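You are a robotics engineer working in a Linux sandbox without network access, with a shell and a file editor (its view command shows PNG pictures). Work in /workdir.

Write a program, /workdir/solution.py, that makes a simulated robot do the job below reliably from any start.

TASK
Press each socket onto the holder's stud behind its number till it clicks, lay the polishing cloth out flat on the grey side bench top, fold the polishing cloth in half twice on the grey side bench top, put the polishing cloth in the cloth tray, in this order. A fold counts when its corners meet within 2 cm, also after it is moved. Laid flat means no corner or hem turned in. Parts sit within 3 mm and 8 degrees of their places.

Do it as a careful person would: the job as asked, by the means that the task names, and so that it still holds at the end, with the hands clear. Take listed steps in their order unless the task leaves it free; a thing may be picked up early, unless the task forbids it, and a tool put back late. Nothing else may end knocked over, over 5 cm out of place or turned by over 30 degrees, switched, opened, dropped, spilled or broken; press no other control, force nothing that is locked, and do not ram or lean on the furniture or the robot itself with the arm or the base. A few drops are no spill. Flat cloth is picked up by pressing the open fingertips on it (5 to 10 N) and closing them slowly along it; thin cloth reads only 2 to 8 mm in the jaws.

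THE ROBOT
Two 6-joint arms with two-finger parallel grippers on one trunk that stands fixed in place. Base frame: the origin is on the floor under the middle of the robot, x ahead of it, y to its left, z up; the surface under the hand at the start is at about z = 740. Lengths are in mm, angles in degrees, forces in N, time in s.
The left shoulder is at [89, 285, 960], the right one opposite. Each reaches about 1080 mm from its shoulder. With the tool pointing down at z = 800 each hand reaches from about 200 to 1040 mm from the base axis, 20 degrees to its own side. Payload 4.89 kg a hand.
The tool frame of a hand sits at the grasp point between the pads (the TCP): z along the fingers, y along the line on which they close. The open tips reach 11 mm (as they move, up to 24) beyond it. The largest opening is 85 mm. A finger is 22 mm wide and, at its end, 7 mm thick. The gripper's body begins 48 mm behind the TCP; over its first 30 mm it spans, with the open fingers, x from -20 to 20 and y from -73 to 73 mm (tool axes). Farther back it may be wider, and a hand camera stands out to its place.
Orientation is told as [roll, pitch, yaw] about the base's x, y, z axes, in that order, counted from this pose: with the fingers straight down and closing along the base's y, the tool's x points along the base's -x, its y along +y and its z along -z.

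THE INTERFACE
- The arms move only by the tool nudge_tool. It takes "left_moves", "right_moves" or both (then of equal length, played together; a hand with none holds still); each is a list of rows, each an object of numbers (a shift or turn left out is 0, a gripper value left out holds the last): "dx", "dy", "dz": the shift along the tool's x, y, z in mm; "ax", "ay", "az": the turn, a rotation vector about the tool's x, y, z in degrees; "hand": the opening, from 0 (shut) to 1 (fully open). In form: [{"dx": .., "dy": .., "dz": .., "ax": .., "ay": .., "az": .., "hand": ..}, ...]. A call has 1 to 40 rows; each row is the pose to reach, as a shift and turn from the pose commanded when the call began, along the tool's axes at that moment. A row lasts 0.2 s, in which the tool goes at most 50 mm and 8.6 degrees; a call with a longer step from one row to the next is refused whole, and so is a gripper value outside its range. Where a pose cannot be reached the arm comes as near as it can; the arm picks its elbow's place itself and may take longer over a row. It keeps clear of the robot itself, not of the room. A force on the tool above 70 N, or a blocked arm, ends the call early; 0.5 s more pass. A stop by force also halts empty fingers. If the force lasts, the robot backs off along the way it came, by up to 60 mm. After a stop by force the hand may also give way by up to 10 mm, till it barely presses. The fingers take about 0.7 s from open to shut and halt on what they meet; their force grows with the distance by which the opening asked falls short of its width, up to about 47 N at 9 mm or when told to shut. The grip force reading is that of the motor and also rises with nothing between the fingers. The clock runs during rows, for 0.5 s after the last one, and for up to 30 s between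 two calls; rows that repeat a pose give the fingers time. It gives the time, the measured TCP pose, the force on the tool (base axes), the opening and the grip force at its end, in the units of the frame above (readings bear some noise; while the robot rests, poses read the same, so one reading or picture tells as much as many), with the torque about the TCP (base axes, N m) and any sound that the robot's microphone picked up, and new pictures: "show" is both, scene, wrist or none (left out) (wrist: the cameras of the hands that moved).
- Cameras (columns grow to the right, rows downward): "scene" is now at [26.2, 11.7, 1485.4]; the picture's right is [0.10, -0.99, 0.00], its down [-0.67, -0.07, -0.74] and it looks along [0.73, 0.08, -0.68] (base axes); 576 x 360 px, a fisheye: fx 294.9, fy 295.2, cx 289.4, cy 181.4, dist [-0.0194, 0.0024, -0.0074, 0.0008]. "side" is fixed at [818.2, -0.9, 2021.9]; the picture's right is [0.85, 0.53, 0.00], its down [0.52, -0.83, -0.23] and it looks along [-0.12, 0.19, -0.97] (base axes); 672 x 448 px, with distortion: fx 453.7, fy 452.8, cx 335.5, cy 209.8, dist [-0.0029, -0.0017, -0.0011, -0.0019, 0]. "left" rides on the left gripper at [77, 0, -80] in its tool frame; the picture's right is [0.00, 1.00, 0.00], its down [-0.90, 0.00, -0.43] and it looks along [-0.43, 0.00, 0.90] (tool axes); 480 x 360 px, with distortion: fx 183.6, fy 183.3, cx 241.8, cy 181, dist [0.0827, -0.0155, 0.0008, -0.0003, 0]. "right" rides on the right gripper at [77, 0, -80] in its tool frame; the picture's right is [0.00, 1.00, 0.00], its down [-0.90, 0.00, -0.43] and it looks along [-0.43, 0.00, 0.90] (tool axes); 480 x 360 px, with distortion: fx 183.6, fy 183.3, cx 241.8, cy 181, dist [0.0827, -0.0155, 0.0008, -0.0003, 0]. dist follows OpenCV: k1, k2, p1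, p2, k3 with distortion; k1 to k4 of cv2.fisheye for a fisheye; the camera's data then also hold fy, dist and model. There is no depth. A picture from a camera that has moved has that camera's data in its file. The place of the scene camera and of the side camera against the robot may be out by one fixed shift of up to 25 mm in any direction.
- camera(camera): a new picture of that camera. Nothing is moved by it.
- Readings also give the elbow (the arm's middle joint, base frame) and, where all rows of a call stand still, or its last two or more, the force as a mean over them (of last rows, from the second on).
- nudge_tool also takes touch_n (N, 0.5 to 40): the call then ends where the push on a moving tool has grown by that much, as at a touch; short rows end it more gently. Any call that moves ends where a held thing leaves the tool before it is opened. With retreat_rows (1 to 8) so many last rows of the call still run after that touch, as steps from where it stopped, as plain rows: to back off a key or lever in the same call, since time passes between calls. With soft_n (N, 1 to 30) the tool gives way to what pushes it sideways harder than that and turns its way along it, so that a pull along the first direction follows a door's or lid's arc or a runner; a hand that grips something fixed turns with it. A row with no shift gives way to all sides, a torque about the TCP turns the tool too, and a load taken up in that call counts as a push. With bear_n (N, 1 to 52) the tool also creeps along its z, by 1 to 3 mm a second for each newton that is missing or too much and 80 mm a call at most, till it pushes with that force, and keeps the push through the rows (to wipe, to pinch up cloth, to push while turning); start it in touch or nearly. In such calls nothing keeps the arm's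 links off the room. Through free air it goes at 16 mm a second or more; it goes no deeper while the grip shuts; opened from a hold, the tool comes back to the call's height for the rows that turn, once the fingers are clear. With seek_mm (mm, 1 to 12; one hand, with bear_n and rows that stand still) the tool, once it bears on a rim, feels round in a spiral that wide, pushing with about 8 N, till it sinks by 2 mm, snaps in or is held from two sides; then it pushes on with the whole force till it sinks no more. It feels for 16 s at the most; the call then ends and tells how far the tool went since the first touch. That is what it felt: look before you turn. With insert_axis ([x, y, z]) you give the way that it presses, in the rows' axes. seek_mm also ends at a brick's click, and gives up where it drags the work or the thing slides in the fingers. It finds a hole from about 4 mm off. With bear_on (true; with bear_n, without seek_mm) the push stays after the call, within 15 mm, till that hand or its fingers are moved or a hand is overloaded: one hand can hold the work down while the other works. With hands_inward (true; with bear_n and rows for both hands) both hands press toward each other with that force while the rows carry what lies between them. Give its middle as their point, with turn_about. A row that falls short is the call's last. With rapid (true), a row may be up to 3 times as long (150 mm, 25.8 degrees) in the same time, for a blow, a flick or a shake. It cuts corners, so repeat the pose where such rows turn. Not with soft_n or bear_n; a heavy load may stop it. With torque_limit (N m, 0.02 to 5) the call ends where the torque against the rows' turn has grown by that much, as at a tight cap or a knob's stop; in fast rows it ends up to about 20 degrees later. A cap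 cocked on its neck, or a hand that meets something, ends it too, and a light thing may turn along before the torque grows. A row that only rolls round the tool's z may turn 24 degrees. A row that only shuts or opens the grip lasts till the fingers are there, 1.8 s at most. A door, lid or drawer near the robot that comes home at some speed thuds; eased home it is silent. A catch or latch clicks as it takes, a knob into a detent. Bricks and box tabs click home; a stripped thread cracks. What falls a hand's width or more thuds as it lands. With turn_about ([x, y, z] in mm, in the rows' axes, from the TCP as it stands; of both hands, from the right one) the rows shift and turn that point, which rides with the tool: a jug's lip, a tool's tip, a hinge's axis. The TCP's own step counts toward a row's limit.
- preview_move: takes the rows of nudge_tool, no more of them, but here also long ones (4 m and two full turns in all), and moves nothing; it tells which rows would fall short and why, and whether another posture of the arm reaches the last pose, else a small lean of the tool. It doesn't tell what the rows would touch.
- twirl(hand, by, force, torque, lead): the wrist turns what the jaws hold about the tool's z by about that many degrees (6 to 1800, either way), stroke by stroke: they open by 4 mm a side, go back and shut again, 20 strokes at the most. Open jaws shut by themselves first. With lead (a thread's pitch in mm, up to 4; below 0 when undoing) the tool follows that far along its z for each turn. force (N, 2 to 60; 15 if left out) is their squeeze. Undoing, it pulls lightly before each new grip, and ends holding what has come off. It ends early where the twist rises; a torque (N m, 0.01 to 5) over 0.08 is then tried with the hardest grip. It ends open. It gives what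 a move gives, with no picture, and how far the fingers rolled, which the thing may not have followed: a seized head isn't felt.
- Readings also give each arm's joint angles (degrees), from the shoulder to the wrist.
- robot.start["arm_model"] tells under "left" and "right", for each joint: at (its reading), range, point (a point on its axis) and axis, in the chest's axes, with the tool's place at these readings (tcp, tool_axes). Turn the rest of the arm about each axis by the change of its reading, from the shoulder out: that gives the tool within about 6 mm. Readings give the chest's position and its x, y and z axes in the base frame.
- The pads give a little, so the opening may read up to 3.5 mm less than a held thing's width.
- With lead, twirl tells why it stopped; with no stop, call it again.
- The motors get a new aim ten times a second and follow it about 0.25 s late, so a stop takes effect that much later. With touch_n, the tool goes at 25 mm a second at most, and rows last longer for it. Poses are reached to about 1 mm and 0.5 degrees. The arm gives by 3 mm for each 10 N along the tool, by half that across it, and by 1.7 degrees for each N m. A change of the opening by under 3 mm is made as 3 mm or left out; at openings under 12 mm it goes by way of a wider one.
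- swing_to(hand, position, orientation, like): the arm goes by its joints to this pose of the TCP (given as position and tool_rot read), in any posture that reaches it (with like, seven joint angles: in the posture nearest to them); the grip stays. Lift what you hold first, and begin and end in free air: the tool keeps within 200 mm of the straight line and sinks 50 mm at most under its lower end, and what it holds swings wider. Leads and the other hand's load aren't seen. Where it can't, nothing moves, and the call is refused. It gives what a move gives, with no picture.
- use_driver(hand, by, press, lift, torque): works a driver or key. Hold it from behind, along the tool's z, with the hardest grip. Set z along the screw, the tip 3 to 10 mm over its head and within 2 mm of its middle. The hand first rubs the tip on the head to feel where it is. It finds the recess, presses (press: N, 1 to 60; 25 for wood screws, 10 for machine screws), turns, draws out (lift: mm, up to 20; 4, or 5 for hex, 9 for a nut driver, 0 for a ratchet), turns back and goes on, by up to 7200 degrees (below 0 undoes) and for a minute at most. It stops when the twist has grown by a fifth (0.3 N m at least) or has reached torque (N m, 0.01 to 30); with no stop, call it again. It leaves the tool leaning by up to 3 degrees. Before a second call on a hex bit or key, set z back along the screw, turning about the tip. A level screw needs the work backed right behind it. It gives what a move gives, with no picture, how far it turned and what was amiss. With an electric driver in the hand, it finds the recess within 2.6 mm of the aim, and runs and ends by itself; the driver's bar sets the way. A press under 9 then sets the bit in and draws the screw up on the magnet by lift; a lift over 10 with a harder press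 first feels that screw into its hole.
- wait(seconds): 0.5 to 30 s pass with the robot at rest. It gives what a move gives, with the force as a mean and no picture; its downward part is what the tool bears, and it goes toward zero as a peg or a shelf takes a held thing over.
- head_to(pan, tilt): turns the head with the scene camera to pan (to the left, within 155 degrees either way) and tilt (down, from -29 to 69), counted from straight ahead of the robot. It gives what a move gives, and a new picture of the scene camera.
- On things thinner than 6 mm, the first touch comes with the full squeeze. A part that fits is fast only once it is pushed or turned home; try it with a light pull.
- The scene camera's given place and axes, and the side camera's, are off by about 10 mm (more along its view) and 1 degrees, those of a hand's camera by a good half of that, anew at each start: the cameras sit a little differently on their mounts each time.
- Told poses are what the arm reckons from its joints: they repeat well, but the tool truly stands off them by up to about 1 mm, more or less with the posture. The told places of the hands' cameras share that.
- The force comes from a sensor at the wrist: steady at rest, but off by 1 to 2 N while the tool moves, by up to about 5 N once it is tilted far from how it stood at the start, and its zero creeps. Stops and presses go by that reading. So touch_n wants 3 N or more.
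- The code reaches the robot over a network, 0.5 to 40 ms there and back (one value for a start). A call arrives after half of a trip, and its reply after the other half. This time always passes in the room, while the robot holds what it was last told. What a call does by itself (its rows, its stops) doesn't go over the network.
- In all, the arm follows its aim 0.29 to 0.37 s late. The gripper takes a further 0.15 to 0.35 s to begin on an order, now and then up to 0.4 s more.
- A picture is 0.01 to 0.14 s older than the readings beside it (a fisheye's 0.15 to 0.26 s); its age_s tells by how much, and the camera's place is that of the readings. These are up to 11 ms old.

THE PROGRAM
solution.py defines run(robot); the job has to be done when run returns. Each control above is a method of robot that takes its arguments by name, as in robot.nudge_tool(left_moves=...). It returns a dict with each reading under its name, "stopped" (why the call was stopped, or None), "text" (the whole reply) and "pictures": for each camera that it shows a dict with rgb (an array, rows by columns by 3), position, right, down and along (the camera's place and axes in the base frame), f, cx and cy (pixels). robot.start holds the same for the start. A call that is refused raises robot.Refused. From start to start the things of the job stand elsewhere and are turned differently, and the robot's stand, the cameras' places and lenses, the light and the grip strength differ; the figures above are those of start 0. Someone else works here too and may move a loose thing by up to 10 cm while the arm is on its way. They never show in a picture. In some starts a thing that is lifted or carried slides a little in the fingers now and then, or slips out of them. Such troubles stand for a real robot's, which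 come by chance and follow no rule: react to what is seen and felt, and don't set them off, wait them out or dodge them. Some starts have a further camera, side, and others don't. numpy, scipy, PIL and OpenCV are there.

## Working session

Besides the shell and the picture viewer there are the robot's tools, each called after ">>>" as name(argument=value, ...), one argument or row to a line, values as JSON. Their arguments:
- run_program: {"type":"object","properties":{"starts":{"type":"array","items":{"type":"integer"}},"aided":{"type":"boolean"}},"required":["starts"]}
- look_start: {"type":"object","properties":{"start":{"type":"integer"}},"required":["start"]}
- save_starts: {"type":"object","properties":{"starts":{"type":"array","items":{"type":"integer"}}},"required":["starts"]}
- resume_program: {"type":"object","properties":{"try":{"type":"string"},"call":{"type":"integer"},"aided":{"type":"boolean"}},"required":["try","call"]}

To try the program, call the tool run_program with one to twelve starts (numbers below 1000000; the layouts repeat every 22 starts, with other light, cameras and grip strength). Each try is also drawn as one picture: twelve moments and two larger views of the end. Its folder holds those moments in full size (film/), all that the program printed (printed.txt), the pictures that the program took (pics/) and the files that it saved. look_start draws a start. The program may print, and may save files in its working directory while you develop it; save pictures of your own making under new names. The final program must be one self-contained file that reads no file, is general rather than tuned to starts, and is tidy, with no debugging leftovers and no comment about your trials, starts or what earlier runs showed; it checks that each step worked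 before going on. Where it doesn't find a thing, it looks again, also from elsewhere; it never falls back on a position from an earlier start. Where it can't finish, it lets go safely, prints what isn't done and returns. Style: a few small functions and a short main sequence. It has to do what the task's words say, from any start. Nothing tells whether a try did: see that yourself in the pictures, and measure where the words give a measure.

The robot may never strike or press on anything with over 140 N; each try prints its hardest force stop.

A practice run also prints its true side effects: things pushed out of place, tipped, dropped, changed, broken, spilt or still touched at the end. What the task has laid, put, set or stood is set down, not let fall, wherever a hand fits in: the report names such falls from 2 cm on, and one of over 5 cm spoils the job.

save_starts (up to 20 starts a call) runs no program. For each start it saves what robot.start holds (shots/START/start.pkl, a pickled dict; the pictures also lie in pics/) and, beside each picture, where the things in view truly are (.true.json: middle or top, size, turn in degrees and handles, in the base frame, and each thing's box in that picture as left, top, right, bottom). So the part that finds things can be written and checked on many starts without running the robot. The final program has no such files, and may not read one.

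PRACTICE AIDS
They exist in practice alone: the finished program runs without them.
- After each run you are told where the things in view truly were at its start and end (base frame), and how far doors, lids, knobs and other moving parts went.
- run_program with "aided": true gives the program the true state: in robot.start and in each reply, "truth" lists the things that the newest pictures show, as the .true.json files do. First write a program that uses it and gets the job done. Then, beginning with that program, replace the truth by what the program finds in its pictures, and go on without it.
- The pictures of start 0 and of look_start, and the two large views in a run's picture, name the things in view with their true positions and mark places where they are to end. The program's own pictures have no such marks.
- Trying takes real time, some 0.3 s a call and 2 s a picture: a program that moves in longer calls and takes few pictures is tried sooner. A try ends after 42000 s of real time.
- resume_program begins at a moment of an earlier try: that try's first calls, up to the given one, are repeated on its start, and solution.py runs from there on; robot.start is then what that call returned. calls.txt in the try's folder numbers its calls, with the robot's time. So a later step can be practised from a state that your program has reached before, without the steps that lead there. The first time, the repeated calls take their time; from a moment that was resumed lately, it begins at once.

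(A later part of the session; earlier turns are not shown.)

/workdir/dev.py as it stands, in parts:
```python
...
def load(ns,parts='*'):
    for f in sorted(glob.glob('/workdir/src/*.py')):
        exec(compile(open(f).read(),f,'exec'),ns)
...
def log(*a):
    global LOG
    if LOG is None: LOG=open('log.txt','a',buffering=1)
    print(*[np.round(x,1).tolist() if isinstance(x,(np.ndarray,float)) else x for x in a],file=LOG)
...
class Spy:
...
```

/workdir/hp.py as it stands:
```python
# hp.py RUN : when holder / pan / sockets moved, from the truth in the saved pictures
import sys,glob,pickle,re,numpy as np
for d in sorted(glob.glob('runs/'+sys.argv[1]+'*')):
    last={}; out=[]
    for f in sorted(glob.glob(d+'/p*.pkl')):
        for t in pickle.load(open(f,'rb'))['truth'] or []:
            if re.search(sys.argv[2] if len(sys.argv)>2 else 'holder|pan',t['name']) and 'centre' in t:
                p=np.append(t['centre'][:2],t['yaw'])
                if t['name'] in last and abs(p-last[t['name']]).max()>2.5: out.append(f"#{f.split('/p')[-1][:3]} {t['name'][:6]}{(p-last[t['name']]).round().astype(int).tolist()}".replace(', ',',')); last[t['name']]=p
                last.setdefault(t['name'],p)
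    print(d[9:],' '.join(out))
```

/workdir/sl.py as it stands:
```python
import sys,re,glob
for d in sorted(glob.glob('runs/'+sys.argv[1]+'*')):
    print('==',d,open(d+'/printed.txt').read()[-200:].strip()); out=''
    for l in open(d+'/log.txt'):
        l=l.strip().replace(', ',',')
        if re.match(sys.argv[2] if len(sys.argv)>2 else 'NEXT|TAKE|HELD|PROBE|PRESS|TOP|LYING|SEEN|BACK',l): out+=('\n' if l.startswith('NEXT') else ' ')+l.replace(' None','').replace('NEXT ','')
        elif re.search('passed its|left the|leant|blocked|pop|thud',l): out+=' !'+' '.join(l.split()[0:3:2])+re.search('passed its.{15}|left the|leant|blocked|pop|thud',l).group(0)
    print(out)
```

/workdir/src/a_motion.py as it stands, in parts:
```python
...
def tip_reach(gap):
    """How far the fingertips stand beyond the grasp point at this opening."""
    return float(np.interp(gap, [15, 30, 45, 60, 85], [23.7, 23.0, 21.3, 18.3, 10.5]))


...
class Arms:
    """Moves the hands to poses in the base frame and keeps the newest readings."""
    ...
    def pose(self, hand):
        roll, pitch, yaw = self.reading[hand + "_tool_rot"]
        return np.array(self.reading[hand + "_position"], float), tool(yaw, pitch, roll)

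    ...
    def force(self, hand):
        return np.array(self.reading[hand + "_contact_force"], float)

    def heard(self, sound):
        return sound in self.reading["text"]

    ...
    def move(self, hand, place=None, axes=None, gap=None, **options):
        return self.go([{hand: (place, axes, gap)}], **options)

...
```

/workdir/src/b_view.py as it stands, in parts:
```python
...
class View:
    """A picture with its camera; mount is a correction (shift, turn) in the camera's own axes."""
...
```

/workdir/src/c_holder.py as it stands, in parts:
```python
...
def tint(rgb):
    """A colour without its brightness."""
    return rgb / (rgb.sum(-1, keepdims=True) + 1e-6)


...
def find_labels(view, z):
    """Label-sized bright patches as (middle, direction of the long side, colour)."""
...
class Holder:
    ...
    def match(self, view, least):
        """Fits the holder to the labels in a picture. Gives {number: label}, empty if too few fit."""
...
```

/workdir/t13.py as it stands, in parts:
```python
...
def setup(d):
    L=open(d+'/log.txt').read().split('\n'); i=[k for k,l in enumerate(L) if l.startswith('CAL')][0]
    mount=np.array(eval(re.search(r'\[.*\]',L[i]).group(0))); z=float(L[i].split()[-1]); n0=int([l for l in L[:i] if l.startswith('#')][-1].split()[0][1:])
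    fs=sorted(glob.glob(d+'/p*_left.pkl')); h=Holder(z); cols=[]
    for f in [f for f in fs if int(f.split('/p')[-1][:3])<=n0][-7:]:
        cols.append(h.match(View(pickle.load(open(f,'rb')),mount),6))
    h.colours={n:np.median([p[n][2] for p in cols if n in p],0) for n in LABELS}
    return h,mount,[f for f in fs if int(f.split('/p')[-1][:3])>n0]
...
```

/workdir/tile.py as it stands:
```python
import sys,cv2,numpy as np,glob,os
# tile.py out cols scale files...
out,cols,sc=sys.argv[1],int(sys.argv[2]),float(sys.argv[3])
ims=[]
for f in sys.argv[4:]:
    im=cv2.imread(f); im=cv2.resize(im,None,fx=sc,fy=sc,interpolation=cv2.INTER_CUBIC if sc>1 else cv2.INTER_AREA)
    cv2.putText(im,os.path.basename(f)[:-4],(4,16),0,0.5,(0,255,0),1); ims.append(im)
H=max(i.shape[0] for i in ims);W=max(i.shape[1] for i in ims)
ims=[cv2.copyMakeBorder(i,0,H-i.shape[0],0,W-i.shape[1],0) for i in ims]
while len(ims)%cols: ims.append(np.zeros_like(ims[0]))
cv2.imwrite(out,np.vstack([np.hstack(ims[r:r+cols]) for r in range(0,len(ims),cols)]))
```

```bash
cd /workdir; python sl.py 050_start30 | cut -c1-330 | head -30; python sl.py 050_start32 | cut -c1-330 | head -24
```

```text
== runs/050_start30 Not done: the sockets and the cloth, as sockets [12] are not on their studs.

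13 [631.4,278.1,783.1] TAKE [631.1,277.7,783.1] [631.3,277.5,783.1] 97.9 99.3 0 HELD [-0.1,-0.1,-0.0] PROBE [-2.8,0.1,-2.6] True 4.1 TOP40 True -0.0
14 [631.6,471.6,783.1] TAKE [631.0,471.9,783.1] [631.4,472.0,783.1] 97.2 98.5 0 HELD [0.2,-0.2,0.1] PROBE [-0.1,-0.7,-3.0] True 4.8 TOP40 True 0.4
11 [601.4,370.3,783.1] TAKE [600.9,370.7,783.1] [601.2,370.7,783.1] 97.5 99.0 -45 HELD [-0.3,0.3,-0.1] PROBE [1.0,-0.4,-3.2] True 4.9 TOP40 True -0.0
15 [571.5,302.0,783.1] TAKE [571.5,301.9,783.1] [571.4,301.9,783.1] 96.5 98.6 0 HELD [-0.1,-0.5,-0.0] PROBE [0.5,-0.3,-3.4] True 5.6 TOP40 True 0.1
12 [571.4,253.7,783.1] TAKE [571.1,253.4,783.1] [571.2,253.4,783.1] 99.4 99.3 0 HELD [-1.2,0.9,-0.6] BACK 18.3
10 [583.9,400.1,783.1] TAKE [583.6,400.3,783.1] [583.3,400.2,783.1] 98.5 97.6 0 HELD [0.2,-0.1,0.1] PROBE [-1.5,-0.3,-4.3] True 6.0 TOP40 True 0.2
17 [648.0,330.8,783.1] TAKE [648.0,330.8,783.1] [647.9,330.9,783.1] 98.7 98.7 0 HELD [0.1,-0.1,0.1] PROBE [2.9,-0.3,-3.5] True 6.2 TOP40 True -0.0
24 [654.0,233.7,783.1] TAKE [653.7,233.9,783.1] [653.7,233.8,783.1] 79.8 97.0 0 HELD [0.2,-0.1,0.1] PROBE [-1.4,-2.7,-4.3] True 5.4 TOP40 True -0.1
21 [642.6,427.7,783.1] TAKE [642.5,427.6,783.1] [642.2,427.8,783.1] 97.2 98.6 0 !#198 carryleft the BACK 0.0
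22 [580.7,448.2,783.1] TAKE [580.5,448.2,783.1] [580.8,448.4,783.1] 95.9 97.8 0 HELD [0.1,-0.0,0.1] PROBE [-0.8,0.0,-4.1] True 5.6 TOP40 True 0.2
19 [586.8,351.4,783.1] TAKE [586.8,351.2,783.1] [586.6,351.8,783.1] 98.9 98.8 0 HELD [-0.1,0.0,-0.1] PROBE [0.1,-2.9,-3.6] True 1.5 TOP40 True 0.2
12 [569.4,226.0,783.1] TAKE [569.4,225.5,783.1] [569.3,225.6,783.1] 98.7 99.4 0 HELD [0.3,-0.0,0.1] BACK 21.9
12 [570.5,226.2,783.1] TAKE [570.7,225.7,783.1] [570.5,225.7,783.1] 99.1 99.3 0 HELD [0.0,-0.4,0.0] BACK 21.6
12 [570.7,226.4,783.1] TAKE [570.6,226.4,783.1] [570.4,226.5,783.1] 98.8 98.1 0 HELD [0.1,-0.2,0.1] BACK 21.6
21 [652.8,416.0,783.1] TAKE [652.8,416.0,783.1] [652.3,416.4,783.1] 88.5 98.8 0 HELD [-0.1,-0.1,-0.0] PROBE [-1.9,-0.7,-3.2] True 4.3 TOP40 True -0.0
12 [570.9,226.3,783.1] TAKE [570.9,226.5,783.1] [570.9,226.3,783.1] 98.7 99.4 0 HELD [0.0,-0.2,0.0] BACK 21.6
12 [569.9,227.2,783.1] TAKE [569.8,227.4,783.1] [569.9,227.4,783.1] 97.8 97.4 0 HELD [-0.1,0.0,-0.0] BACK 21.6
12 [569.4,227.9,783.1] TAKE [569.4,227.3,783.1] [569.5,227.4,783.1] 99.3 96.7 0 HELD [-0.3,0.2,-0.1] BACK 21.6
12 [569.5,228.2,783.1] TAKE [569.2,228.0,783.1] [569.5,228.2,783.1] 98.1 98.1 0 HELD [-0.1,-0.1,-0.1] BACK 21.6
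12 [569.5,228.3,783.1] TAKE [569.5,227.8,783.1] [569.6,227.9,783.1] 98.9 99.3 0 HELD [0.2,0.0,0.1] BACK 21.6
12 [569.0,228.5,783.1] TAKE [569.0,228.7,783.1] [569.2,228.9,783.1] 97.9 99.0 0 HELD [0.7,0.2,0.4] BACK 21.6
12 [570.3,228.5,783.1] TAKE [569.5,228.2,783.1] [570.0,228.1,783.1] 98.7 99.1 0 HELD [0.6,-0.2,0.3] BACK 21.6
12 [569.7,228.7,783.1] TAKE [569.6,229.0,783.1] [569.7,229.0,783.1] 98.4 97.4 0 HELD [0.2,-0.0,0.1] BACK 21.6
12 [569.4,229.7,783.1] TAKE [569.6,229.0,783.1] [569.7,229.2,783.1] 98.8 99.2 0 HELD [0.2,0.0,0.1] BACK 21.6
12 [568.6,230.5,783.1] TAKE [568.7,229.7,783.1] [568.8,230.1,783.1] 99.2 98.9 0 HELD [0.1,0.1,0.0] BACK 21.6
12 [568.8,231.1,783.1] TAKE [569.0,230.8,783.1] [568.9,231.2,783.1] 99.0 98.8 0 HELD [-0.1,-0.2,-0.0] BACK 21.6
12 [569.8,231.1,783.1] TAKE [569.5,231.1,783.1] [569.8,230.8,783.1] 99.4 98.8 0 HELD [0.1,0.1,0.1] BACK 21.6
12 [570.2,231.5,783.1] TAKE [570.1,231.7,783.1] [569.9,231.6,783.1] 97.9 98.0 0 HELD [-0.3,-0.1,-0.2] BACK 21.6
== runs/050_start32 Not done: the sockets and the cloth, as sockets [12] are not on their studs.

11 [629.9,424.1,782.3] TAKE [629.7,424.0,782.3] [629.9,424.0,782.3] 98.5 97.4 0 HELD [0.3,0.0,0.1] PROBE [-1.6,-3.0,-4.1] True 5.2 TOP40 True 0.3
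14 [629.9,521.3,782.3] TAKE [629.9,520.9,782.3] [629.8,521.1,782.3] 95.6 96.3 0 HELD [-0.4,-0.3,-0.2] PROBE [0.8,-2.0,-3.8] True 3.3 TOP40 False 1.1
13 [629.9,327.5,782.3] TAKE [629.9,327.1,782.3] [629.8,327.1,782.3] 96.8 94.9 0 HELD [0.2,-0.0,0.1] PROBE [-0.1,-1.5,-8.4] True 9.5
15 [569.6,351.8,782.3] TAKE [570.0,351.3,782.3] [569.8,351.2,782.3] 98.5 96.3 0 HELD [0.2,-0.4,0.1] PROBE [2.0,-1.5,-3.3] True 4.7 TOP40 True 0.5
12 [569.8,302.8,782.3] TAKE [569.7,302.7,782.3] [569.9,302.8,782.3] 97.8 98.5 0 HELD [1.5,0.3,0.8] BACK 21.6
10 [569.6,448.4,782.3] TAKE [569.7,448.5,782.3] [569.8,448.2,782.3] 99.1 97.1 0 HELD [0.2,0.1,0.1] PROBE [-1.1,-3.0,-7.4] True 8.8 TOP40 True -0.0
17 [630.1,375.6,782.3] TAKE [629.8,375.5,782.3] [630.0,375.3,782.3] 97.8 94.6 0 HELD [0.3,0.0,0.1] PROBE [-0.2,0.4,-5.0] True 6.7 TOP40 True 0.2
24 [629.8,278.5,782.3] TAKE [629.8,278.5,782.3] [629.7,278.5,782.3] 94.7 96.5 0 HELD [-0.4,0.2,-0.2] PROBE [-1.0,-1.8,-4.0] True 5.7 TOP40 True 0.3
21 [630.0,472.6,782.3] TAKE [630.0,472.5,782.3] [629.6,472.5,782.3] 97.4 95.7 0 HELD [0.2,0.2,0.1] PROBE [0.0,-0.5,-2.7] True 4.9 TOP40 True 0.0
22 [569.9,496.5,782.3] TAKE [569.9,496.5,782.3] [569.9,496.8,782.3] 98.9 94.6 0 HELD [0.0,0.1,0.0] PROBE [-0.7,-0.6,-4.1] True 6.0 TOP40 True -0.1
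19 [569.7,399.7,782.3] TAKE [569.7,400.0,782.3] [569.8,399.8,782.3] 96.5 96.1 0 HELD [0.2,-0.2,0.1] PROBE [0.6,-2.2,-3.0] True 4.6 TOP40 True 0.1
12 [569.8,303.1,782.3] TAKE [569.5,303.4,782.3] [569.4,303.1,782.3] 98.5 98.3 0 HELD [-0.1,0.2,-0.0] BACK 21.6
12 [570.7,303.8,782.3] TAKE [570.7,303.7,782.3] [570.6,303.6,782.3] 98.7 97.8 0 !#279 carryleft the BACK 0.0
12 [625.2,341.7,782.3] TAKE [624.8,341.6,782.3] [624.9,341.6,782.3] 98.1 95.1 0 HELD [0.2,-0.2,0.1] BACK 21.6
12 [625.6,341.9,782.3] TAKE [625.6,341.8,782.3] [625.4,341.6,782.3] 98.0 96.4 0 HELD [-0.2,0.1,-0.1] BACK 21.6
12 [625.7,342.2,782.3] TAKE [625.7,342.5,782.3] [625.5,342.4,782.3] 98.8 98.0 0 HELD [0.4,-0.2,0.2] BACK 21.6
12 [626.2,343.0,782.3] TAKE [626.0,343.0,782.3] [626.1,343.0,782.3] 98.2 96.9 0 HELD [-0.1,-0.0,-0.1] BACK 21.6
12 [626.1,343.8,782.3] TAKE [626.2,343.9,782.3] [626.3,343.7,782.3] 98.1 97.6 0 HELD [0.2,-0.1,0.1] BACK 21.6
12 [625.5,344.2,782.3] TAKE [625.4,344.2,782.3] [625.4,344.4,782.3] 98.4 96.8 0 HELD [-0.1,0.1,-0.0] BACK 21.6
12 [625.6,344.0,782.3] TAKE [625.4,344.3,782.3] [625.5,344.1,782.3] 98.7 97.8 0 HELD [-0.1,-0.7,-0.0] BACK 21.6
12 [625.0,344.9,782.3] TAKE [625.1,344.8,782.3] [625.0,344.7,782.3] 98.8 97.9 0 !#499 carryleft the BACK 0.0 SEEN 12 137.2 [643.4,375.8,755.3] 342
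12 [643.4,375.8,755.3] 342 LYING 12 133.4 [643.4,378.6,755.3] 342 SEEN 12 142.1 [599.9,363.0,755.3] 252
```

```bash
cd /workdir; grep -n -B1 "^HELD" runs/050_start30/log.txt | grep top_in | tail -3; grep -n -B1 "^HELD" runs/050_start32/log.txt | grep top_in | sed -n 12,13p; cat pk.py
```

```text
1334-#1120 camera top_in_hand t=None (1s) camera=left 
1367-#1148 camera top_in_hand t=None (1s) camera=left 
1400-#1176 camera top_in_hand t=None (0s) camera=left 
311-#252 camera top_in_hand t=None (1s) camera=left 
372-#304 camera top_in_hand t=None (1s) camera=left 
import sys,pickle,cv2,numpy as np,subprocess,os
fs=[]
os.makedirs('/tmp/pk',exist_ok=True)
for k,f in enumerate(sys.argv[3:]):
    p=pickle.load(open(f,'rb')); n=f'/tmp/pk/{f.split("/")[-2][9:]}_{os.path.basename(f)[1:-4]}.png'; cv2.imwrite(n,p['rgb'][:,:,::-1]); fs.append(n)
subprocess.run(['python3','/workdir/tile.py','/workdir/pics/a.png',sys.argv[1],sys.argv[2]]+fs)
```

```bash
cd /workdir; python pk.py 2 1.4 runs/050_start30/p1176_left.pkl runs/050_start32/p252_left.pkl
```

```text
(no output)
```

View /workdir/pics/a.png

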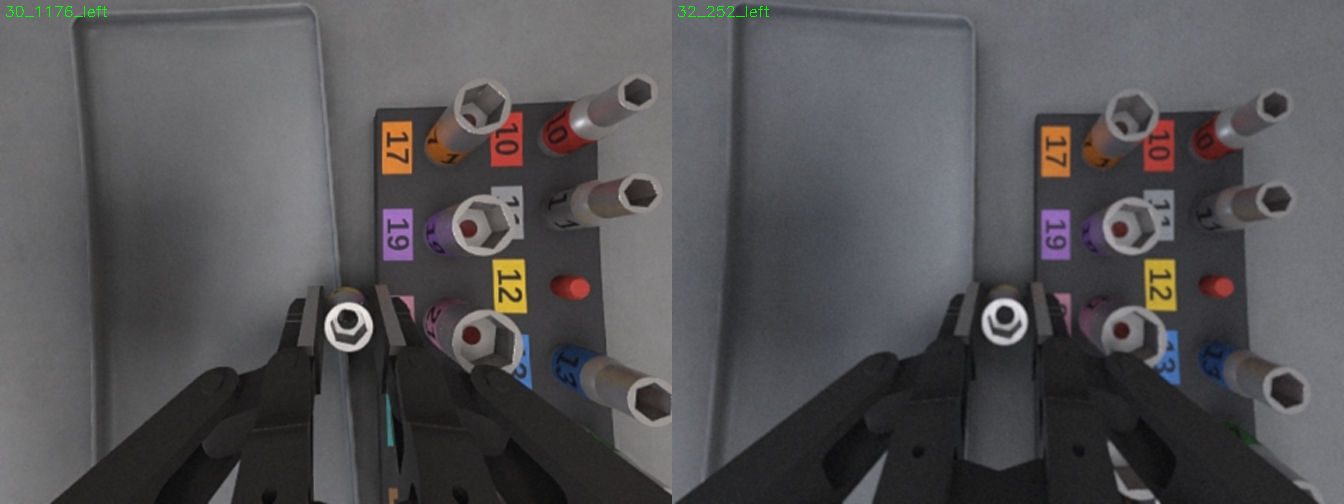

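```bash
cd /workdir; cat t13.py; cat > t17.py <<'EOF'
from t13 import *
for d,f in (('runs/050_start30','p1176_left.pkl'),('runs/050_start32','p252_left.pkl')):
    holder,mount,pk=setup(d)
    p=pickle.load(open(d+'/'+f,'rb')); v=View(p,mount)
    for l in find_labels(v,holder.z): print(np.round(l[0],1),round(l[1]),np.round(tint(l[2]),2))
    print({n:np.round(tint(c),2).tolist() for n,c in holder.colours.items() if n in(12,17,19)})
    print(holder.match(v,2).keys())
EOF
python t17.py
```

```text
# confusion of sockets in the first search views
import sys,glob,pickle,re,numpy as np,math
import dev; dev.load(globals()); dev.log=lambda *a:0
NAMES=dict(zip('ten eleven twelve thirteen fourteen fifteen seventeen nineteen twenty-one twenty-two twenty-four'.split(),LABELS))
def setup(d):
    L=open(d+'/log.txt').read().split('\n'); i=[k for k,l in enumerate(L) if l.startswith('CAL')][0]
    mount=np.array(eval(re.search(r'\[.*\]',L[i]).group(0))); z=float(L[i].split()[-1]); n0=int([l for l in L[:i] if l.startswith('#')][-1].split()[0][1:])
    fs=sorted(glob.glob(d+'/p*_left.pkl')); h=Holder(z); cols=[]
    for f in [f for f in fs if int(f.split('/p')[-1][:3])<=n0][-7:]:
        cols.append(h.match(View(pickle.load(open(f,'rb')),mount),6))
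    h.colours={n:np.median([p[n][2] for p in cols if n in p],0) for n in LABELS}
    return h,mount,[f for f in fs if int(f.split('/p')[-1][:3])>n0]
def truth(p): return {NAMES[t['name'].split()[0]]:np.array(t['centre']) for t in p['truth'] if 'millimetre' in t['name']}
if __name__=='__main__':
  for d in sorted(glob.glob('runs/'+sys.argv[1]+'*')):
    h,mount,fs=setup(d); R={}
    for f in fs[:4]:
        p=pickle.load(open(f,'rb')); v=View(p,mount)
        for n,c in truth(p).items():
            top=at(c,h.z+PAN+TALL)
            if math.dist(top[:2],v.place[:2])<0.2*(v.place[2]-top[2]) or abs(top-v.place)[:2].max()>1.1*(v.place[2]-top[2]): continue
            for m in LABELS:
                st=np.abs(tint(band_colour(v,top,m))-tint(h.colours[m])).sum()
                if st<0.25 or m==n:
                    sh=fit_rim(v,top,m)[1]; R.setdefault((n,m),[]).append(((sh-st)/0.65,sh,st))
    print(d[9:],'own',' '.join(f'{n}:{max(R.get((n,n),[(0,)]))[0]:.2f}' for n in LABELS),'| wrong',' '.join(f'{n}as{m}:{max(r)[0]:.2f}/{max(r)[2]:.2f}' for (n,m),r in R.items() if n!=m and max(r)[0]>0.8))
  print({n:np.round(c).astype(int).tolist() for n,c in h.colours.items()})
[722.5 427.2] 90 [0.53 0.32 0.15]
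[722.4 376.3] 90 [0.35 0.25 0.4 ]
{12: [0.46000000834465027, 0.3799999952316284, 0.1599999964237213], 17: [0.5299999713897705, 0.3199999928474426, 0.15000000596046448], 19: [0.3499999940395355, 0.25, 0.4000000059604645]}
dict_keys([17, 19])
[719.6 423.2] 90 [0.34 0.25 0.42]
[718.7 474. ] 90 [0.52 0.32 0.16]
{12: [0.44999998807907104, 0.38999998569488525, 0.1599999964237213], 17: [0.5199999809265137, 0.33000001311302185, 0.15000000596046448], 19: [0.3400000035762787, 0.25, 0.4099999964237213]}
dict_keys([17, 19])
```

```bash
cd /workdir; sed -n 180,186p runs/050_start28/calls.txt | cut -c1-200; ls runs/050_start28 | head -8; sed -n 1,60p xc.py | tail -32; python - <<'EOF'
import pickle
p=pickle.load(open('/workdir/runs/050_start28/p176_left.pkl','rb'))
for t in p['truth']: print({k:v for k,v in t.items() if k not in('box',)})
EOF
```

```text
180 310.8 s nudge_tool
181 312.0 s nudge_tool
182 313.2 s nudge_tool
183 314.0 s nudge_tool
184 317.1 s nudge_tool
185 319.9 s nudge_tool
186 321.0 s nudge_tool
calls.txt
film
film.png
log.txt
p003_left.pkl
p008_left.pkl
p010_left.pkl
p012_left.pkl
# cloth experiments (dev)
import dev
from dev import log
dev.load(globals())
def begin(robot):
    spy=dev.Spy(robot); arms=Arms(spy)
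    arms.move('right',[520,-420,1030],tool(),OPEN)
    holder=Holder(752); locate_holder(arms,holder); feel_plate(arms,holder); log('CAL',calibrate(arms,holder),str(np.round(arms.mount,3).tolist()),holder.z)
    bench=find_bench(arms,holder)
    return spy,arms,holder,bench

def cached(robot,run):
    import re,glob
    L=open(glob.glob('/workdir/runs/'+run)[0]+'/log.txt').read().split('\n')
    spy=dev.Spy(robot); arms=Arms(spy)
    g=lambda k:[l for l in L if l.startswith(k)][0]
    arms.mount=np.array(eval(re.search(r'\[.*\]',g('CAL')).group(0)))
    z,f,l=map(float,g('BENCH').split()[1:]); bench=Bench(z,f,l,float(g('STRIP').split()[1]))
    log(g('CAL')); log(g('BENCH')); log(g('STRIP'))
    return spy,arms,bench
{'name': 'ten millimetre socket', 'centre': [690.0, 335.0, 786.0], 'size': [22.0, 22.0, 38.0], 'yaw': -84.0, 'tilt': 2, 'foot_top_z': [767.0, 806.0]}
{'name': 'eleven millimetre socket', 'centre': [811.0, 387.0, 771.0], 'size': [22.0, 22.0, 38.0], 'yaw': -54.0, 'tilt': 0, 'foot_top_z': [752.0, 790.0]}
{'name': 'twelve millimetre socket', 'centre': [810.0, 344.0, 772.0], 'size': [22.0, 22.0, 38.0], 'yaw': -14.0, 'tilt': 5, 'foot_top_z': [752.0, 792.0]}
{'name': 'thirteen millimetre socket', 'centre': [810.0, 303.0, 771.0], 'size': [22.0, 22.0, 38.0], 'yaw': 19.0, 'tilt': 0, 'foot_top_z': [752.0, 790.0]}
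{'name': 'fourteen millimetre socket', 'centre': [809.0, 261.0, 771.0], 'size': [22.0, 22.0, 38.0], 'yaw': 57.0, 'tilt': 0, 'foot_top_z': [752.0, 790.0]}
{'name': 'fifteen millimetre socket', 'centre': [809.0, 219.0, 771.0], 'size': [22.0, 22.0, 38.0], 'yaw': 95.0, 'tilt': 0, 'foot_top_z': [752.0, 790.0]}
{'name': 'seventeen millimetre socket', 'centre': [674.0, 371.0, 762.0], 'size': [24.0, 24.0, 38.0], 'yaw': 147.0, 'tilt': 70, 'foot_top_z': [743.0, 780.0]}
{'name': 'nineteen millimetre socket', 'centre': [583.0, 353.0, 763.0], 'size': [26.0, 26.0, 38.0], 'yaw': 168.0, 'tilt': 0, 'foot_top_z': [744.0, 782.0]}
{'name': 'twenty-one millimetre socket', 'centre': [645.0, 425.0, 763.0], 'size': [29.0, 29.0, 38.0], 'yaw': -155.0, 'tilt': 0, 'foot_top_z': [744.0, 782.0]}
{'name': 'twenty-two millimetre socket', 'centre': [585.0, 450.0, 763.0], 'size': [30.0, 30.0, 38.0], 'yaw': -118.0, 'tilt': 0, 'foot_top_z': [744.0, 782.0]}
{'name': 'twenty-four millimetre socket', 'centre': [642.0, 231.0, 763.0], 'size': [32.0, 32.0, 38.0], 'yaw': -81.0, 'tilt': 0, 'foot_top_z': [744.0, 782.0]}
{'name': 'polishing cloth', 'centre': [693.0, -36.0, 763.0], 'corners': [[650.0, -165.0, 751.0], [733.0, 59.0, 768.0], [698.0, 97.0, 750.0], [620.0, -157.0, 741.0]], 'top_z': 819.0, 'own_corners': [[709.0, 88.0, 741.0], [689.0, -32.0, 741.0], [650.0, -165.0, 751.0], [619.0, -71.0, 773.0]], 'lies_open': 0.18}
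{'name': 'grey side bench top', 'top': [813.0, 45.0, 740.0], 'size': [1080.0, 655.0], 'yaw': -90.0}
{'name': 'cloth tray inside', 'top': [679.0, -283.0, 744.0], 'size': [225.0, 225.0], 'yaw': -65.0}
{'name': 'socket holder', 'centre': [770.0, 324.0, 751.0], 'size': [252.0, 124.0, 22.0], 'yaw': -91.0, 'tilt': 0, 'foot_top_z': [740.0, 762.0]}
{'name': 'draining pan', 'centre': [614.0, 352.0, 746.0], 'size': [310.0, 140.0, 12.0], 'yaw': -91.0, 'tilt': 0, 'foot_top_z': [740.0, 752.0]}
```

```bash
cd /workdir; python hp.py 050_start28 '.'; cat > t18.py <<'EOF'
# final tilt / height of sockets by the last picture that shows them
import sys,glob,pickle,numpy as np
for d in sorted(sum([glob.glob('runs/'+a+'*') for a in sys.argv[1:]],[])):
    last={}
    for f in sorted(glob.glob(d+'/p*.pkl'),key=lambda f:int(f.split('/p')[-1].split('_')[0])):
        for t in pickle.load(open(f,'rb'))['truth'] or []:
            if 'millimetre' in t['name']: last[t['name'].split()[0]]=t
    print(d[5:],' '.join(f"{k[:5]}:{t['centre'][2]-771:.0f}/{t['tilt']}" for k,t in last.items() if t['tilt']>1 or t['centre'][2]!=771))
EOF
python t18.py 049 050
```

```text
049_start24 
049_start26 fourt:0/2 fifte:-8/0 ninet:-8/0 twent:-8/0 twent:-4/16
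049_start27 
049_start29 
049_start31 fifte:0/2
049_start32 ten:-8/0 eleve:-8/0 twelv:-8/0 thirt:-8/0 fourt:-8/0 fifte:-8/0 seven:-8/0 ninet:-8/0 twent:-8/0 twent:-8/0 twent:-8/0
049_start34 twent:-8/0 twent:16/0
049_start35 
049_start39 ten:1/2 thirt:1/2
049_start40 
050_start23 thirt:1/5
050_start25 
050_start26 twelv:1/1
050_start28 ten:4/13 twelv:1/2
050_start30 twelv:-8/0
050_start32 twelv:-8/0 thirt:1/2 fourt:2/3
050_start33 
050_start34 fourt:1/2
050_start37 ten:4/13 twent:2/4
050_start38 ten:1/2Traceback (most recent call last):
  File "/workdir/hp.py", line 8, in <module>
    p=np.append(t['centre'][:2],t['yaw'])
                                ~^^^^^^^
KeyError: 'yaw'
```

```bash
cd /workdir; cat > t19.py <<'EOF'
import sys,glob,pickle,numpy as np
d,name=sys.argv[1:3]; last=None
for f in sorted(glob.glob('runs/'+d+'/p*.pkl'),key=lambda f:int(f.split('/p')[-1].split('_')[0])):
    T=pickle.load(open(f,'rb'))['truth'] or []
    s=[(t['centre'],t['tilt'],t['yaw']) for t in T if t['name'].startswith(name)]+[(t['centre'],t['yaw']) for t in T if t['name']=='socket holder']
    if len(s)==2 and s!=last: print(f.split('/')[-1],s); last=s
EOF
python t19.py 050_start28 ten; python t19.py 050_start37 ten; ls runs/050_start28/p2[01]*; awk '/^NEXT 10/{c++} c==1' runs/050_start37/log.txt | sed -n 11,22p | cut -c1-250
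```

```text
p003_left.pkl [([570.0, 399.0, 763.0], 0, -90.0), ([770.0, 325.0, 751.0], -90.0)]
p092_left.pkl [([570.0, 399.0, 763.0], 0, -90.0), ([771.0, 324.0, 751.0], -90.0)]
p111_left.pkl [([570.0, 399.0, 763.0], 0, -90.0), ([770.0, 324.0, 751.0], -91.0)]
p174_left.pkl [([569.0, 399.0, 763.0], 0, -90.0), ([770.0, 324.0, 751.0], -91.0)]
p176_left.pkl [([690.0, 335.0, 786.0], 2, -84.0), ([770.0, 324.0, 751.0], -91.0)]
p212_left.pkl [([811.0, 428.0, 775.0], 12, -81.0), ([770.0, 327.0, 751.0], -91.0)]
p421_left.pkl [([809.0, 428.0, 775.0], 12, -80.0), ([769.0, 327.0, 751.0], -90.0)]
p440_left.pkl [([810.0, 429.0, 775.0], 13, -80.0), ([771.0, 328.0, 751.0], -90.0)]
p003_left.pkl [([520.0, 399.0, 763.0], 0, -90.0), ([720.0, 325.0, 751.0], -90.0)]
p092_left.pkl [([520.0, 399.0, 763.0], 0, -90.0), ([719.0, 324.0, 751.0], -90.0)]
p130_left.pkl [([520.0, 399.0, 763.0], 0, -90.0), ([717.0, 324.0, 751.0], -91.0)]
p155_left.pkl [([519.0, 399.0, 763.0], 0, -90.0), ([717.0, 324.0, 751.0], -91.0)]
p157_left.pkl [([636.0, 336.0, 786.0], 0, -91.0), ([717.0, 324.0, 751.0], -91.0)]
p193_left.pkl [([759.0, 432.0, 775.0], 13, -91.0), ([717.0, 324.0, 751.0], -91.0)]
p338_left.pkl [([759.0, 433.0, 775.0], 13, -91.0), ([717.0, 324.0, 751.0], -91.0)]
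p355_left.pkl [([757.0, 430.0, 775.0], 13, -93.0), ([711.0, 324.0, 751.0], -93.0)]
runs/050_start28/p212_left.pkl
runs/050_start28/p214_left.pkl
runs/050_start28/p216_left.pkl
runs/050_start28/p218_left.pkl
#156 nudge_ carry t=287.6 (3s) L[635.5,330.8,800.4] r[0,28,-91] F[1.4,0.3,-0.4] g22.1/47 
#157 camera top_in_hand t=None (1s) camera=left 
HELD [-0.2, -0.0, -0.1]
#158 nudge_ carry t=290.3 (3s) L[758.5,423.8,800.4] r[0,28,-91] F[0.8,-0.1,-0.4] g22.1/48 
#159 nudge_ feel_for_stud t=292.1 (3s) L[758.7,423.7,793.1] r[0,28,-91] F[2.4,-0.8,-0.1] g22.1/47 touch_n=4 stopped in row 6 (left hand): the force on the tool changed by as much as was asked; the commanded pose now lies on the row's line, as far alo
#160 nudge_ feel_for_stud t=302.9 (20s) L[757.8,425.2,789.4] r[2,28,-90] F[2.1,0.6,1.5] g22.1/48 bear_n=15 seek_mm=4 insert_axis=[-0.4663866403398912, -0.003087763833014512, 0.8845755860450709] the left tool went since the first touch: [-0.9, 1.6, -3
PROBE [-0.9, 1.5, -3.7] True 5.7
#161 nudge_ let_go t=304.2 (2s) L[757.8,425.4,788.5] r[2,28,-90] F[1.8,0.0,0.8] g32.9/0 
#162 nudge_ let_go t=305.5 (1s) L[758.6,425.1,854.1] r[2,28,-90] F[1.3,-0.4,-0.1] g32.9/0 
#163 nudge_ press_top t=306.8 (1s) L[758.5,428.6,865.1] r[0,28,-91] F[1.3,0.0,0.1] g6.0/0 
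#164 nudge_ press_top t=307.6 (1s) L[758.2,428.4,837.8] r[0,28,-91] F[2.4,-0.4,1.1] g6.0/0 
#165 nudge_ press_top t=310.9 (4s) L[761.6,425.0,819.0] r[0,28,-91] F[1.0,-2.4,2.8] g2.4/0 touch_n=40 stopped in row 14 (left hand): the force on the tool changed by as much as was asked; the commanded pose now lies on the row's line, as far along as
```

```bash
cd /workdir; python pk.py 2 1.4 runs/050_start28/p21[2468]_left.pkl
```

```text
(no output)
```

View /workdir/pics/a.png

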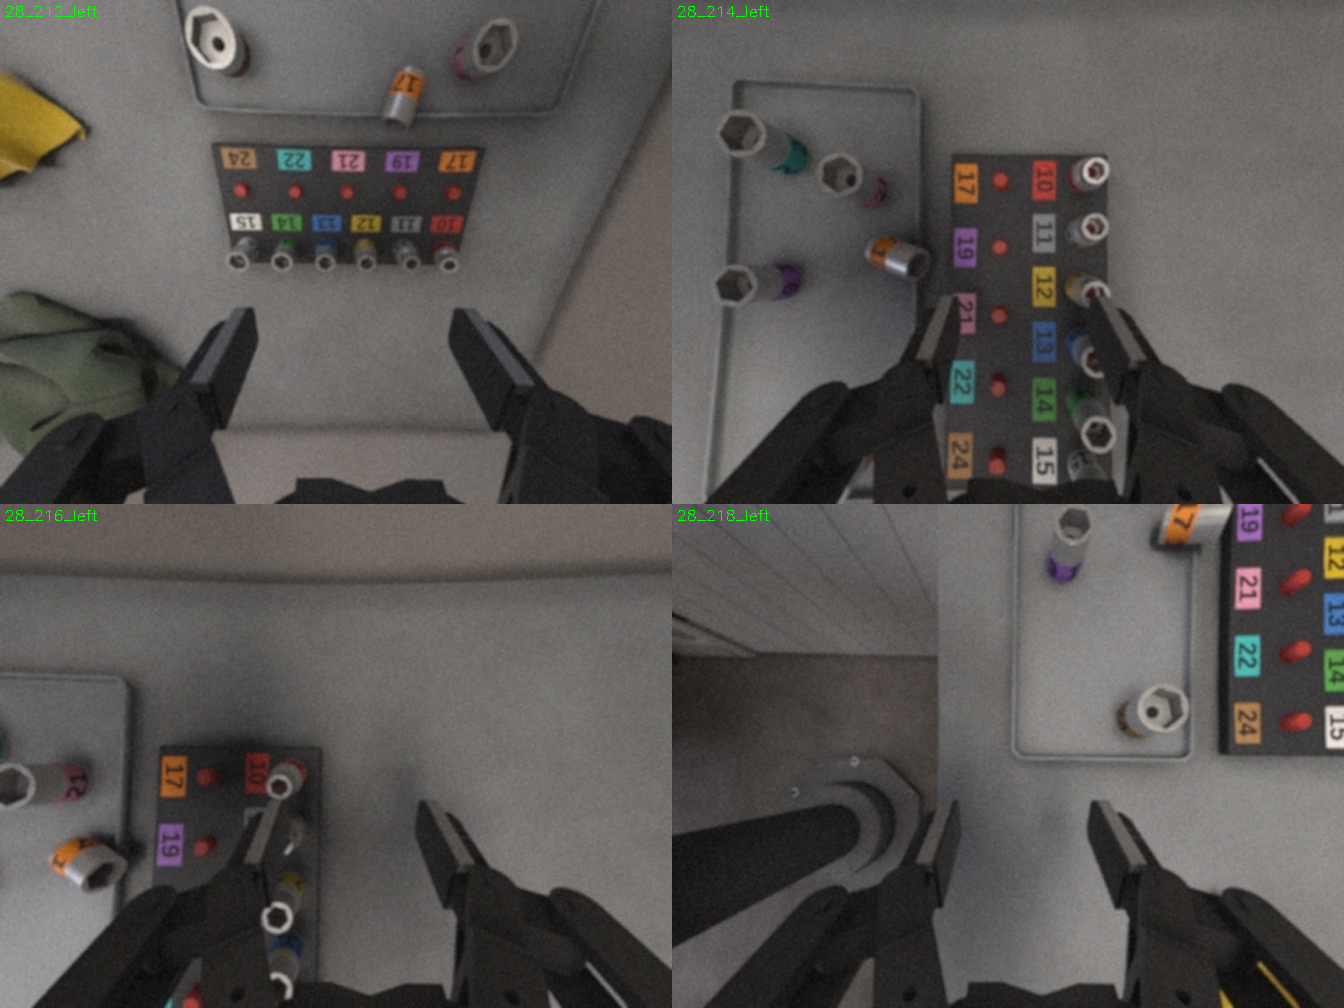

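```bash
cd /workdir; cat >> xc.py <<'EOF'

def state(spy,arms,name,tag=''):
    r=spy.r.camera(camera='left'); T={t['name']:t for t in r.get('truth') or []}
    t=[v for k,v in T.items() if k.startswith(name+' ')]
    p,a=arms.pose('left'); tip=p+tip_reach(arms.gap('left'))*a[:,2]-11*a[:,0]
    log('S',tag,'edge',tip,'rot',np.array(arms.reading['left_tool_rot']),'F',arms.force('left'),'M',str(arms.reading['left_moment']),'gap',arms.gap('left'),*([t[0]['centre'],t[0]['tilt']] if t else []),T.get('socket holder',{}).get('centre'),'snap' if arms.heard('snap') else '')
def exp(robot):
    spy=dev.Spy(robot); arms=Arms(spy)
    state(spy,arms,'ten')
    p=arms.aim['left'][0]
    for d in (12,14,16,18,20,22,24,26,28,30,32):
        arms.move('left',p-d*UP,step=3,hold=2,within=30); state(spy,arms,'ten',d)
        if arms.reading['stopped'] or arms.force('left')[2]>55: break
    arms.move('left',p); state(spy,arms,'ten','up')
EOF
cat > solution.py <<'EOF'
import sys; sys.path.insert(0,'/workdir')
import xc, dev
def run(robot):
    xc.exp(robot)
EOF
```

```text
(no output)
```

>>> resume_program(
  try="050_start28",
  call=183,
  aided=true,
)

```text
start 28: the program ran to its end; ended at 329 s after 25 calls; force stops 0; side effects: none; picture: runs/051_start28/film.png
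truly, at the start (base frame, mm): ten millimetre socket middle [570.0, 399.0, 763.0], turned -90.0 degrees; eleven millimetre socket middle [630.0, 375.0, 763.0], turned -53.0 degrees; twelve millimetre socket middle [570.0, 254.0, 763.0], turned -16.0 degrees; thirteen millimetre socket middle [630.0, 278.0, 763.0], turned 21.0 degrees; fourteen millimetre socket middle [630.0, 472.0, 763.0], turned 58.0 degrees; fifteen millimetre socket middle [570.0, 302.0, 763.0], turned 95.0 degrees; seventeen millimetre socket middle [630.0, 326.0, 763.0], turned 132.0 degrees; nineteen millimetre socket middle [570.0, 351.0, 763.0], turned 169.0 degrees; twenty-one millimetre socket middle [630.0, 423.0, 763.0], turned -154.0 degrees; twenty-two millimetre socket middle [570.0, 448.0, 763.0], turned -117.0 degrees; twenty-four millimetre socket middle [630.0, 229.0, 763.0], turned -80.0 degrees; polishing cloth middle [693.0, -36.0, 763.0], its own corners [[709.0, 88.0, 741.0], [689.0, -32.0, 741.0], [650.0, -165.0, 751.0], [619.0, -71.0, 773.0]], 18% lying open; grey side bench top top [813.0, 45.0, 740.0], turned -90.0 degrees; cloth tray inside top [679.0, -283.0, 744.0], turned -65.0 degrees; cloth tray middle [679.0, -283.0, 757.0], turned -65.0 degrees; draining pan middle [600.0, 350.0, 746.0], turned -90.0 degrees
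truly, at the end (base frame, mm): ten millimetre socket middle [812.0, 428.0, 775.0], turned -81.0 degrees; eleven millimetre socket middle [811.0, 389.0, 771.0], turned -54.0 degrees; twelve millimetre socket middle [810.0, 346.0, 772.0], turned -14.0 degrees; thirteen millimetre socket middle [810.0, 305.0, 771.0], turned 19.0 degrees; fourteen millimetre socket middle [809.0, 263.0, 771.0], turned 57.0 degrees; fifteen millimetre socket middle [809.0, 221.0, 771.0], turned 95.0 degrees; seventeen millimetre socket middle [674.0, 371.0, 762.0], turned 147.0 degrees; nineteen millimetre socket middle [583.0, 353.0, 763.0], turned 168.0 degrees; twenty-one millimetre socket middle [645.0, 425.0, 763.0], turned -155.0 degrees; twenty-two millimetre socket middle [585.0, 450.0, 763.0], turned -118.0 degrees; twenty-four millimetre socket middle [642.0, 231.0, 763.0], turned -81.0 degrees; polishing cloth middle [693.0, -36.0, 763.0], its own corners [[709.0, 88.0, 741.0], [689.0, -32.0, 741.0], [650.0, -165.0, 751.0], [619.0, -71.0, 773.0]], 18% lying open; grey side bench top top [813.0, 45.0, 740.0], turned -90.0 degrees; cloth tray inside top [679.0, -283.0, 744.0], turned -65.0 degrees; socket holder middle [770.0, 327.0, 751.0], turned -91.0 degrees; draining pan middle [614.0, 352.0, 746.0], turned -91.0 degrees
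```

```bash
cd /workdir; grep '^S' runs/051_start28/log.txt; ls runs/051_start28/pics | head -30
```

```text
S  edge [812.8, 426.1, 810.3] rot [0.7, 27.7, -90.2] F [-0.7, -1.2, 0.3] M [0.16, -0.01, -0.06] gap 5.2 [812.0, 428.0, 776.0] 9 [770.0, 327.0, 751.0] 
S 12 edge [812.6, 426.1, 798.2] rot [0.7, 27.6, -90.3] F [-1.6, -0.6, -0.1] M [0.09, -0.12, -0.12] gap 5.2 [812.0, 428.0, 776.0] 9 [770.0, 327.0, 751.0] 
S 14 edge [812.6, 425.9, 796.0] rot [0.7, 27.6, -90.3] F [-1.0, -0.5, 0.0] M [0.07, -0.03, -0.11] gap 5.2 [812.0, 428.0, 776.0] 9 [770.0, 327.0, 751.0] 
S 16 edge [812.7, 426.3, 795.3] rot [0.6, 27.7, -90.3] F [-0.9, -0.1, 2.8] M [0.05, 0.03, -0.09] gap 5.2 [812.0, 428.0, 776.0] 9 [770.0, 327.0, 751.0] 
S 18 edge [812.8, 426.0, 795.2] rot [0.6, 27.7, -90.3] F [-1.6, -0.1, 7.1] M [-0.01, 0.1, -0.08] gap 5.2 [812.0, 428.0, 776.0] 10 [770.0, 327.0, 751.0] 
S 20 edge [812.8, 426.0, 795.2] rot [0.7, 27.7, -90.3] F [-2.6, -1.9, 10.5] M [0.04, 0.1, -0.09] gap 5.2 [812.0, 428.0, 776.0] 10 [770.0, 327.0, 751.0] 
S 22 edge [813.0, 425.8, 795.1] rot [0.7, 27.7, -90.3] F [-2.8, -2.0, 14.4] M [0.0, 0.17, -0.08] gap 5.2 [812.0, 428.0, 776.0] 10 [770.0, 327.0, 751.0] 
S 24 edge [813.6, 424.7, 794.6] rot [0.7, 27.7, -90.3] F [-3.3, -3.3, 17.5] M [-0.01, 0.16, -0.09] gap 5.2 [812.0, 428.0, 775.0] 12 [770.0, 327.0, 751.0] 
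S 26 edge [813.9, 424.5, 794.5] rot [0.7, 27.7, -90.3] F [-4.3, -3.0, 21.8] M [-0.06, 0.29, -0.03] gap 5.7 [812.0, 428.0, 775.0] 12 [770.0, 327.0, 751.0] 
S 28 edge [813.9, 424.4, 794.4] rot [0.9, 27.8, -90.2] F [-3.9, -2.7, 25.4] M [0.04, 0.25, -0.08] gap 5.2 [812.0, 428.0, 775.0] 12 [770.0, 327.0, 751.0] 
S 30 edge [813.9, 424.4, 794.3] rot [0.9, 27.9, -90.2] F [-4.6, -2.3, 29.3] M [0.03, 0.28, -0.06] gap 5.2 [812.0, 428.0, 775.0] 12 [770.0, 327.0, 751.0] 
S 32 edge [813.8, 424.4, 794.3] rot [0.9, 28.0, -90.2] F [-5.2, -2.4, 31.5] M [0.07, 0.32, -0.05] gap 5.7 [812.0, 428.0, 775.0] 12 [770.0, 327.0, 751.0] 
S up edge [812.4, 426.7, 810.1] rot [0.7, 27.6, -90.3] F [-1.6, -1.2, -0.3] M [0.19, -0.12, -0.15] gap 5.2 [812.0, 428.0, 775.0] 12 [770.0, 327.0, 751.0] 
214_left.json
214_left.png
216_left.json
216_left.png
218_left.json
218_left.png
220_left.json
220_left.png
222_left.json
222_left.png
224_left.json
224_left.png
226_left.json
226_left.png
228_left.json
228_left.png
230_left.json
230_left.png
232_left.json
232_left.png
235_left.json
235_left.png
237_left.json
237_left.png
239_left.json
239_left.png
```

```bash
cd /workdir; cat > sn.py <<'EOF'
import sys,glob,re
for d in sorted(sum([glob.glob('runs/'+a+'*') for a in sys.argv[1:]],[])):
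    n=None; out={}
    for l in open(d+'/log.txt'):
        if l.startswith('NEXT'): n=l.split()[1]; out.setdefault(n,[])
        if l.startswith('#') and 'snap' in l: out[n].append(l.split()[2][:5])
    print(d[5:],' '.join(f"{k}:{'+'.join(v) or 'NONE'}" for k,v in out.items() if v!=['press']))
EOF
python sn.py 049 050; grep -h snap runs/050_start32/log.txt | head -3 | cut -c1-600; awk '/^NEXT 14/{c++} c==1' runs/050_start32/log.txt | sed -n 13,24p | cut -c1-330
```

```text
049_start24 
049_start26 15:NONE 12:feel_ 24:NONE
049_start27 
049_start29 
049_start31 
049_start32 
049_start34 21:NONE
049_start35 
049_start39 13:feel_
049_start40 
050_start23 13:feel_
050_start25 
050_start26 12:feel_
050_start28 10:NONE
050_start30 12:NONE
050_start32 14:NONE 13:feel_ 12:NONE
050_start33 
050_start34 
050_start37 10:NONE 24:NONE
050_start38 
#46 nudge_ press_top t=83.1 (3s) L[810.3,433.3,816.7] r[0,28,-90] F[-1.1,-2.0,4.0] g5.2/0 touch_n=40 heard: snap | stopped in row 14 (left hand): the force on the tool changed by as much as was asked; the commanded pose now lies on the row's line, as far along as the tool got
#79 nudge_ feel_for_stud t=142.5 (7s) L[809.4,348.7,785.9] r[0,29,-90] F[-1.7,-0.7,1.3] g22.1/39 bear_n=15 seek_mm=4 insert_axis=[-0.4725507648690539, -0.003076323142192222, 0.8812980828627717] the left tool went since the first touch: [-0.1, -1.0, -7.0] | heard: snap | stopped in row 3 (left hand): it sank and bears again, or is held from two sides; the commanded pose is now the measured one
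#99 nudge_ press_top t=182.2 (4s) L[812.6,264.9,816.9] r[0,28,-90] F[-0.9,-1.4,2.3] g4.7/2 touch_n=40 heard: snap | stopped in row 14 (left hand): the force on the tool changed by as much as was asked; the commanded pose now lies on the row's line, as far along as the tool got
HELD [-0.4, -0.3, -0.2]
#58 nudge_ carry t=101.7 (3s) L[807.9,307.2,801.7] r[0,28,-90] F[-0.7,-1.1,-1.5] g21.6/39 
#59 nudge_ feel_for_stud t=103.3 (2s) L[808.7,306.2,795.8] r[0,27,-90] F[1.0,-2.1,-1.2] g21.6/39 touch_n=4 stopped in row 6 (left hand): the force on the tool changed by as much as was asked; the commanded pose now lies on the row's line, as far along as the tool got
#60 nudge_ feel_for_stud t=111.8 (11s) L[809.5,304.2,792.0] r[0,29,-90] F[-1.0,-0.7,0.3] g21.6/39 bear_n=15 seek_mm=4 insert_axis=[-0.4601997847838517, -0.0030990540305837477, 0.8878099762612562] the left tool went since the first touch: [0.3, -1.8, -3.2] | stopped in row 3 (left hand): it sank and bears again, or is held from t
PROBE [0.8, -2.0, -3.8] True 3.3
#61 nudge_ let_go t=113.3 (2s) L[809.5,304.1,792.0] r[0,29,-90] F[-1.2,-0.9,-0.7] g32.8/0 
#62 nudge_ let_go t=114.5 (1s) L[809.3,304.2,856.5] r[0,29,-90] F[-0.7,-1.3,-1.3] g32.8/0 
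#63 nudge_ press_top t=115.7 (1s) L[808.8,307.3,866.7] r[0,28,-90] F[-0.4,-0.9,-0.3] g9.1/0 
#64 nudge_ press_top t=116.5 (1s) L[808.9,306.7,838.8] r[0,28,-90] F[-0.8,-1.5,-0.5] g9.1/0 
#65 nudge_ press_top t=119.8 (3s) L[809.8,305.0,817.5] r[0,28,-90] F[-1.8,-3.0,3.3] g9.6/0 touch_n=40 stopped in row 14 (left hand): the force on the tool changed by as much as was asked; the commanded pose now lies on the row's line, as far along as the tool got
TOP40 False 1.1
#66 nudge_ press_top t=120.8 (1s) L[807.8,308.5,870.2] r[0,28,-90] F[-0.4,-1.3,-1.4] g9.1/0 
```

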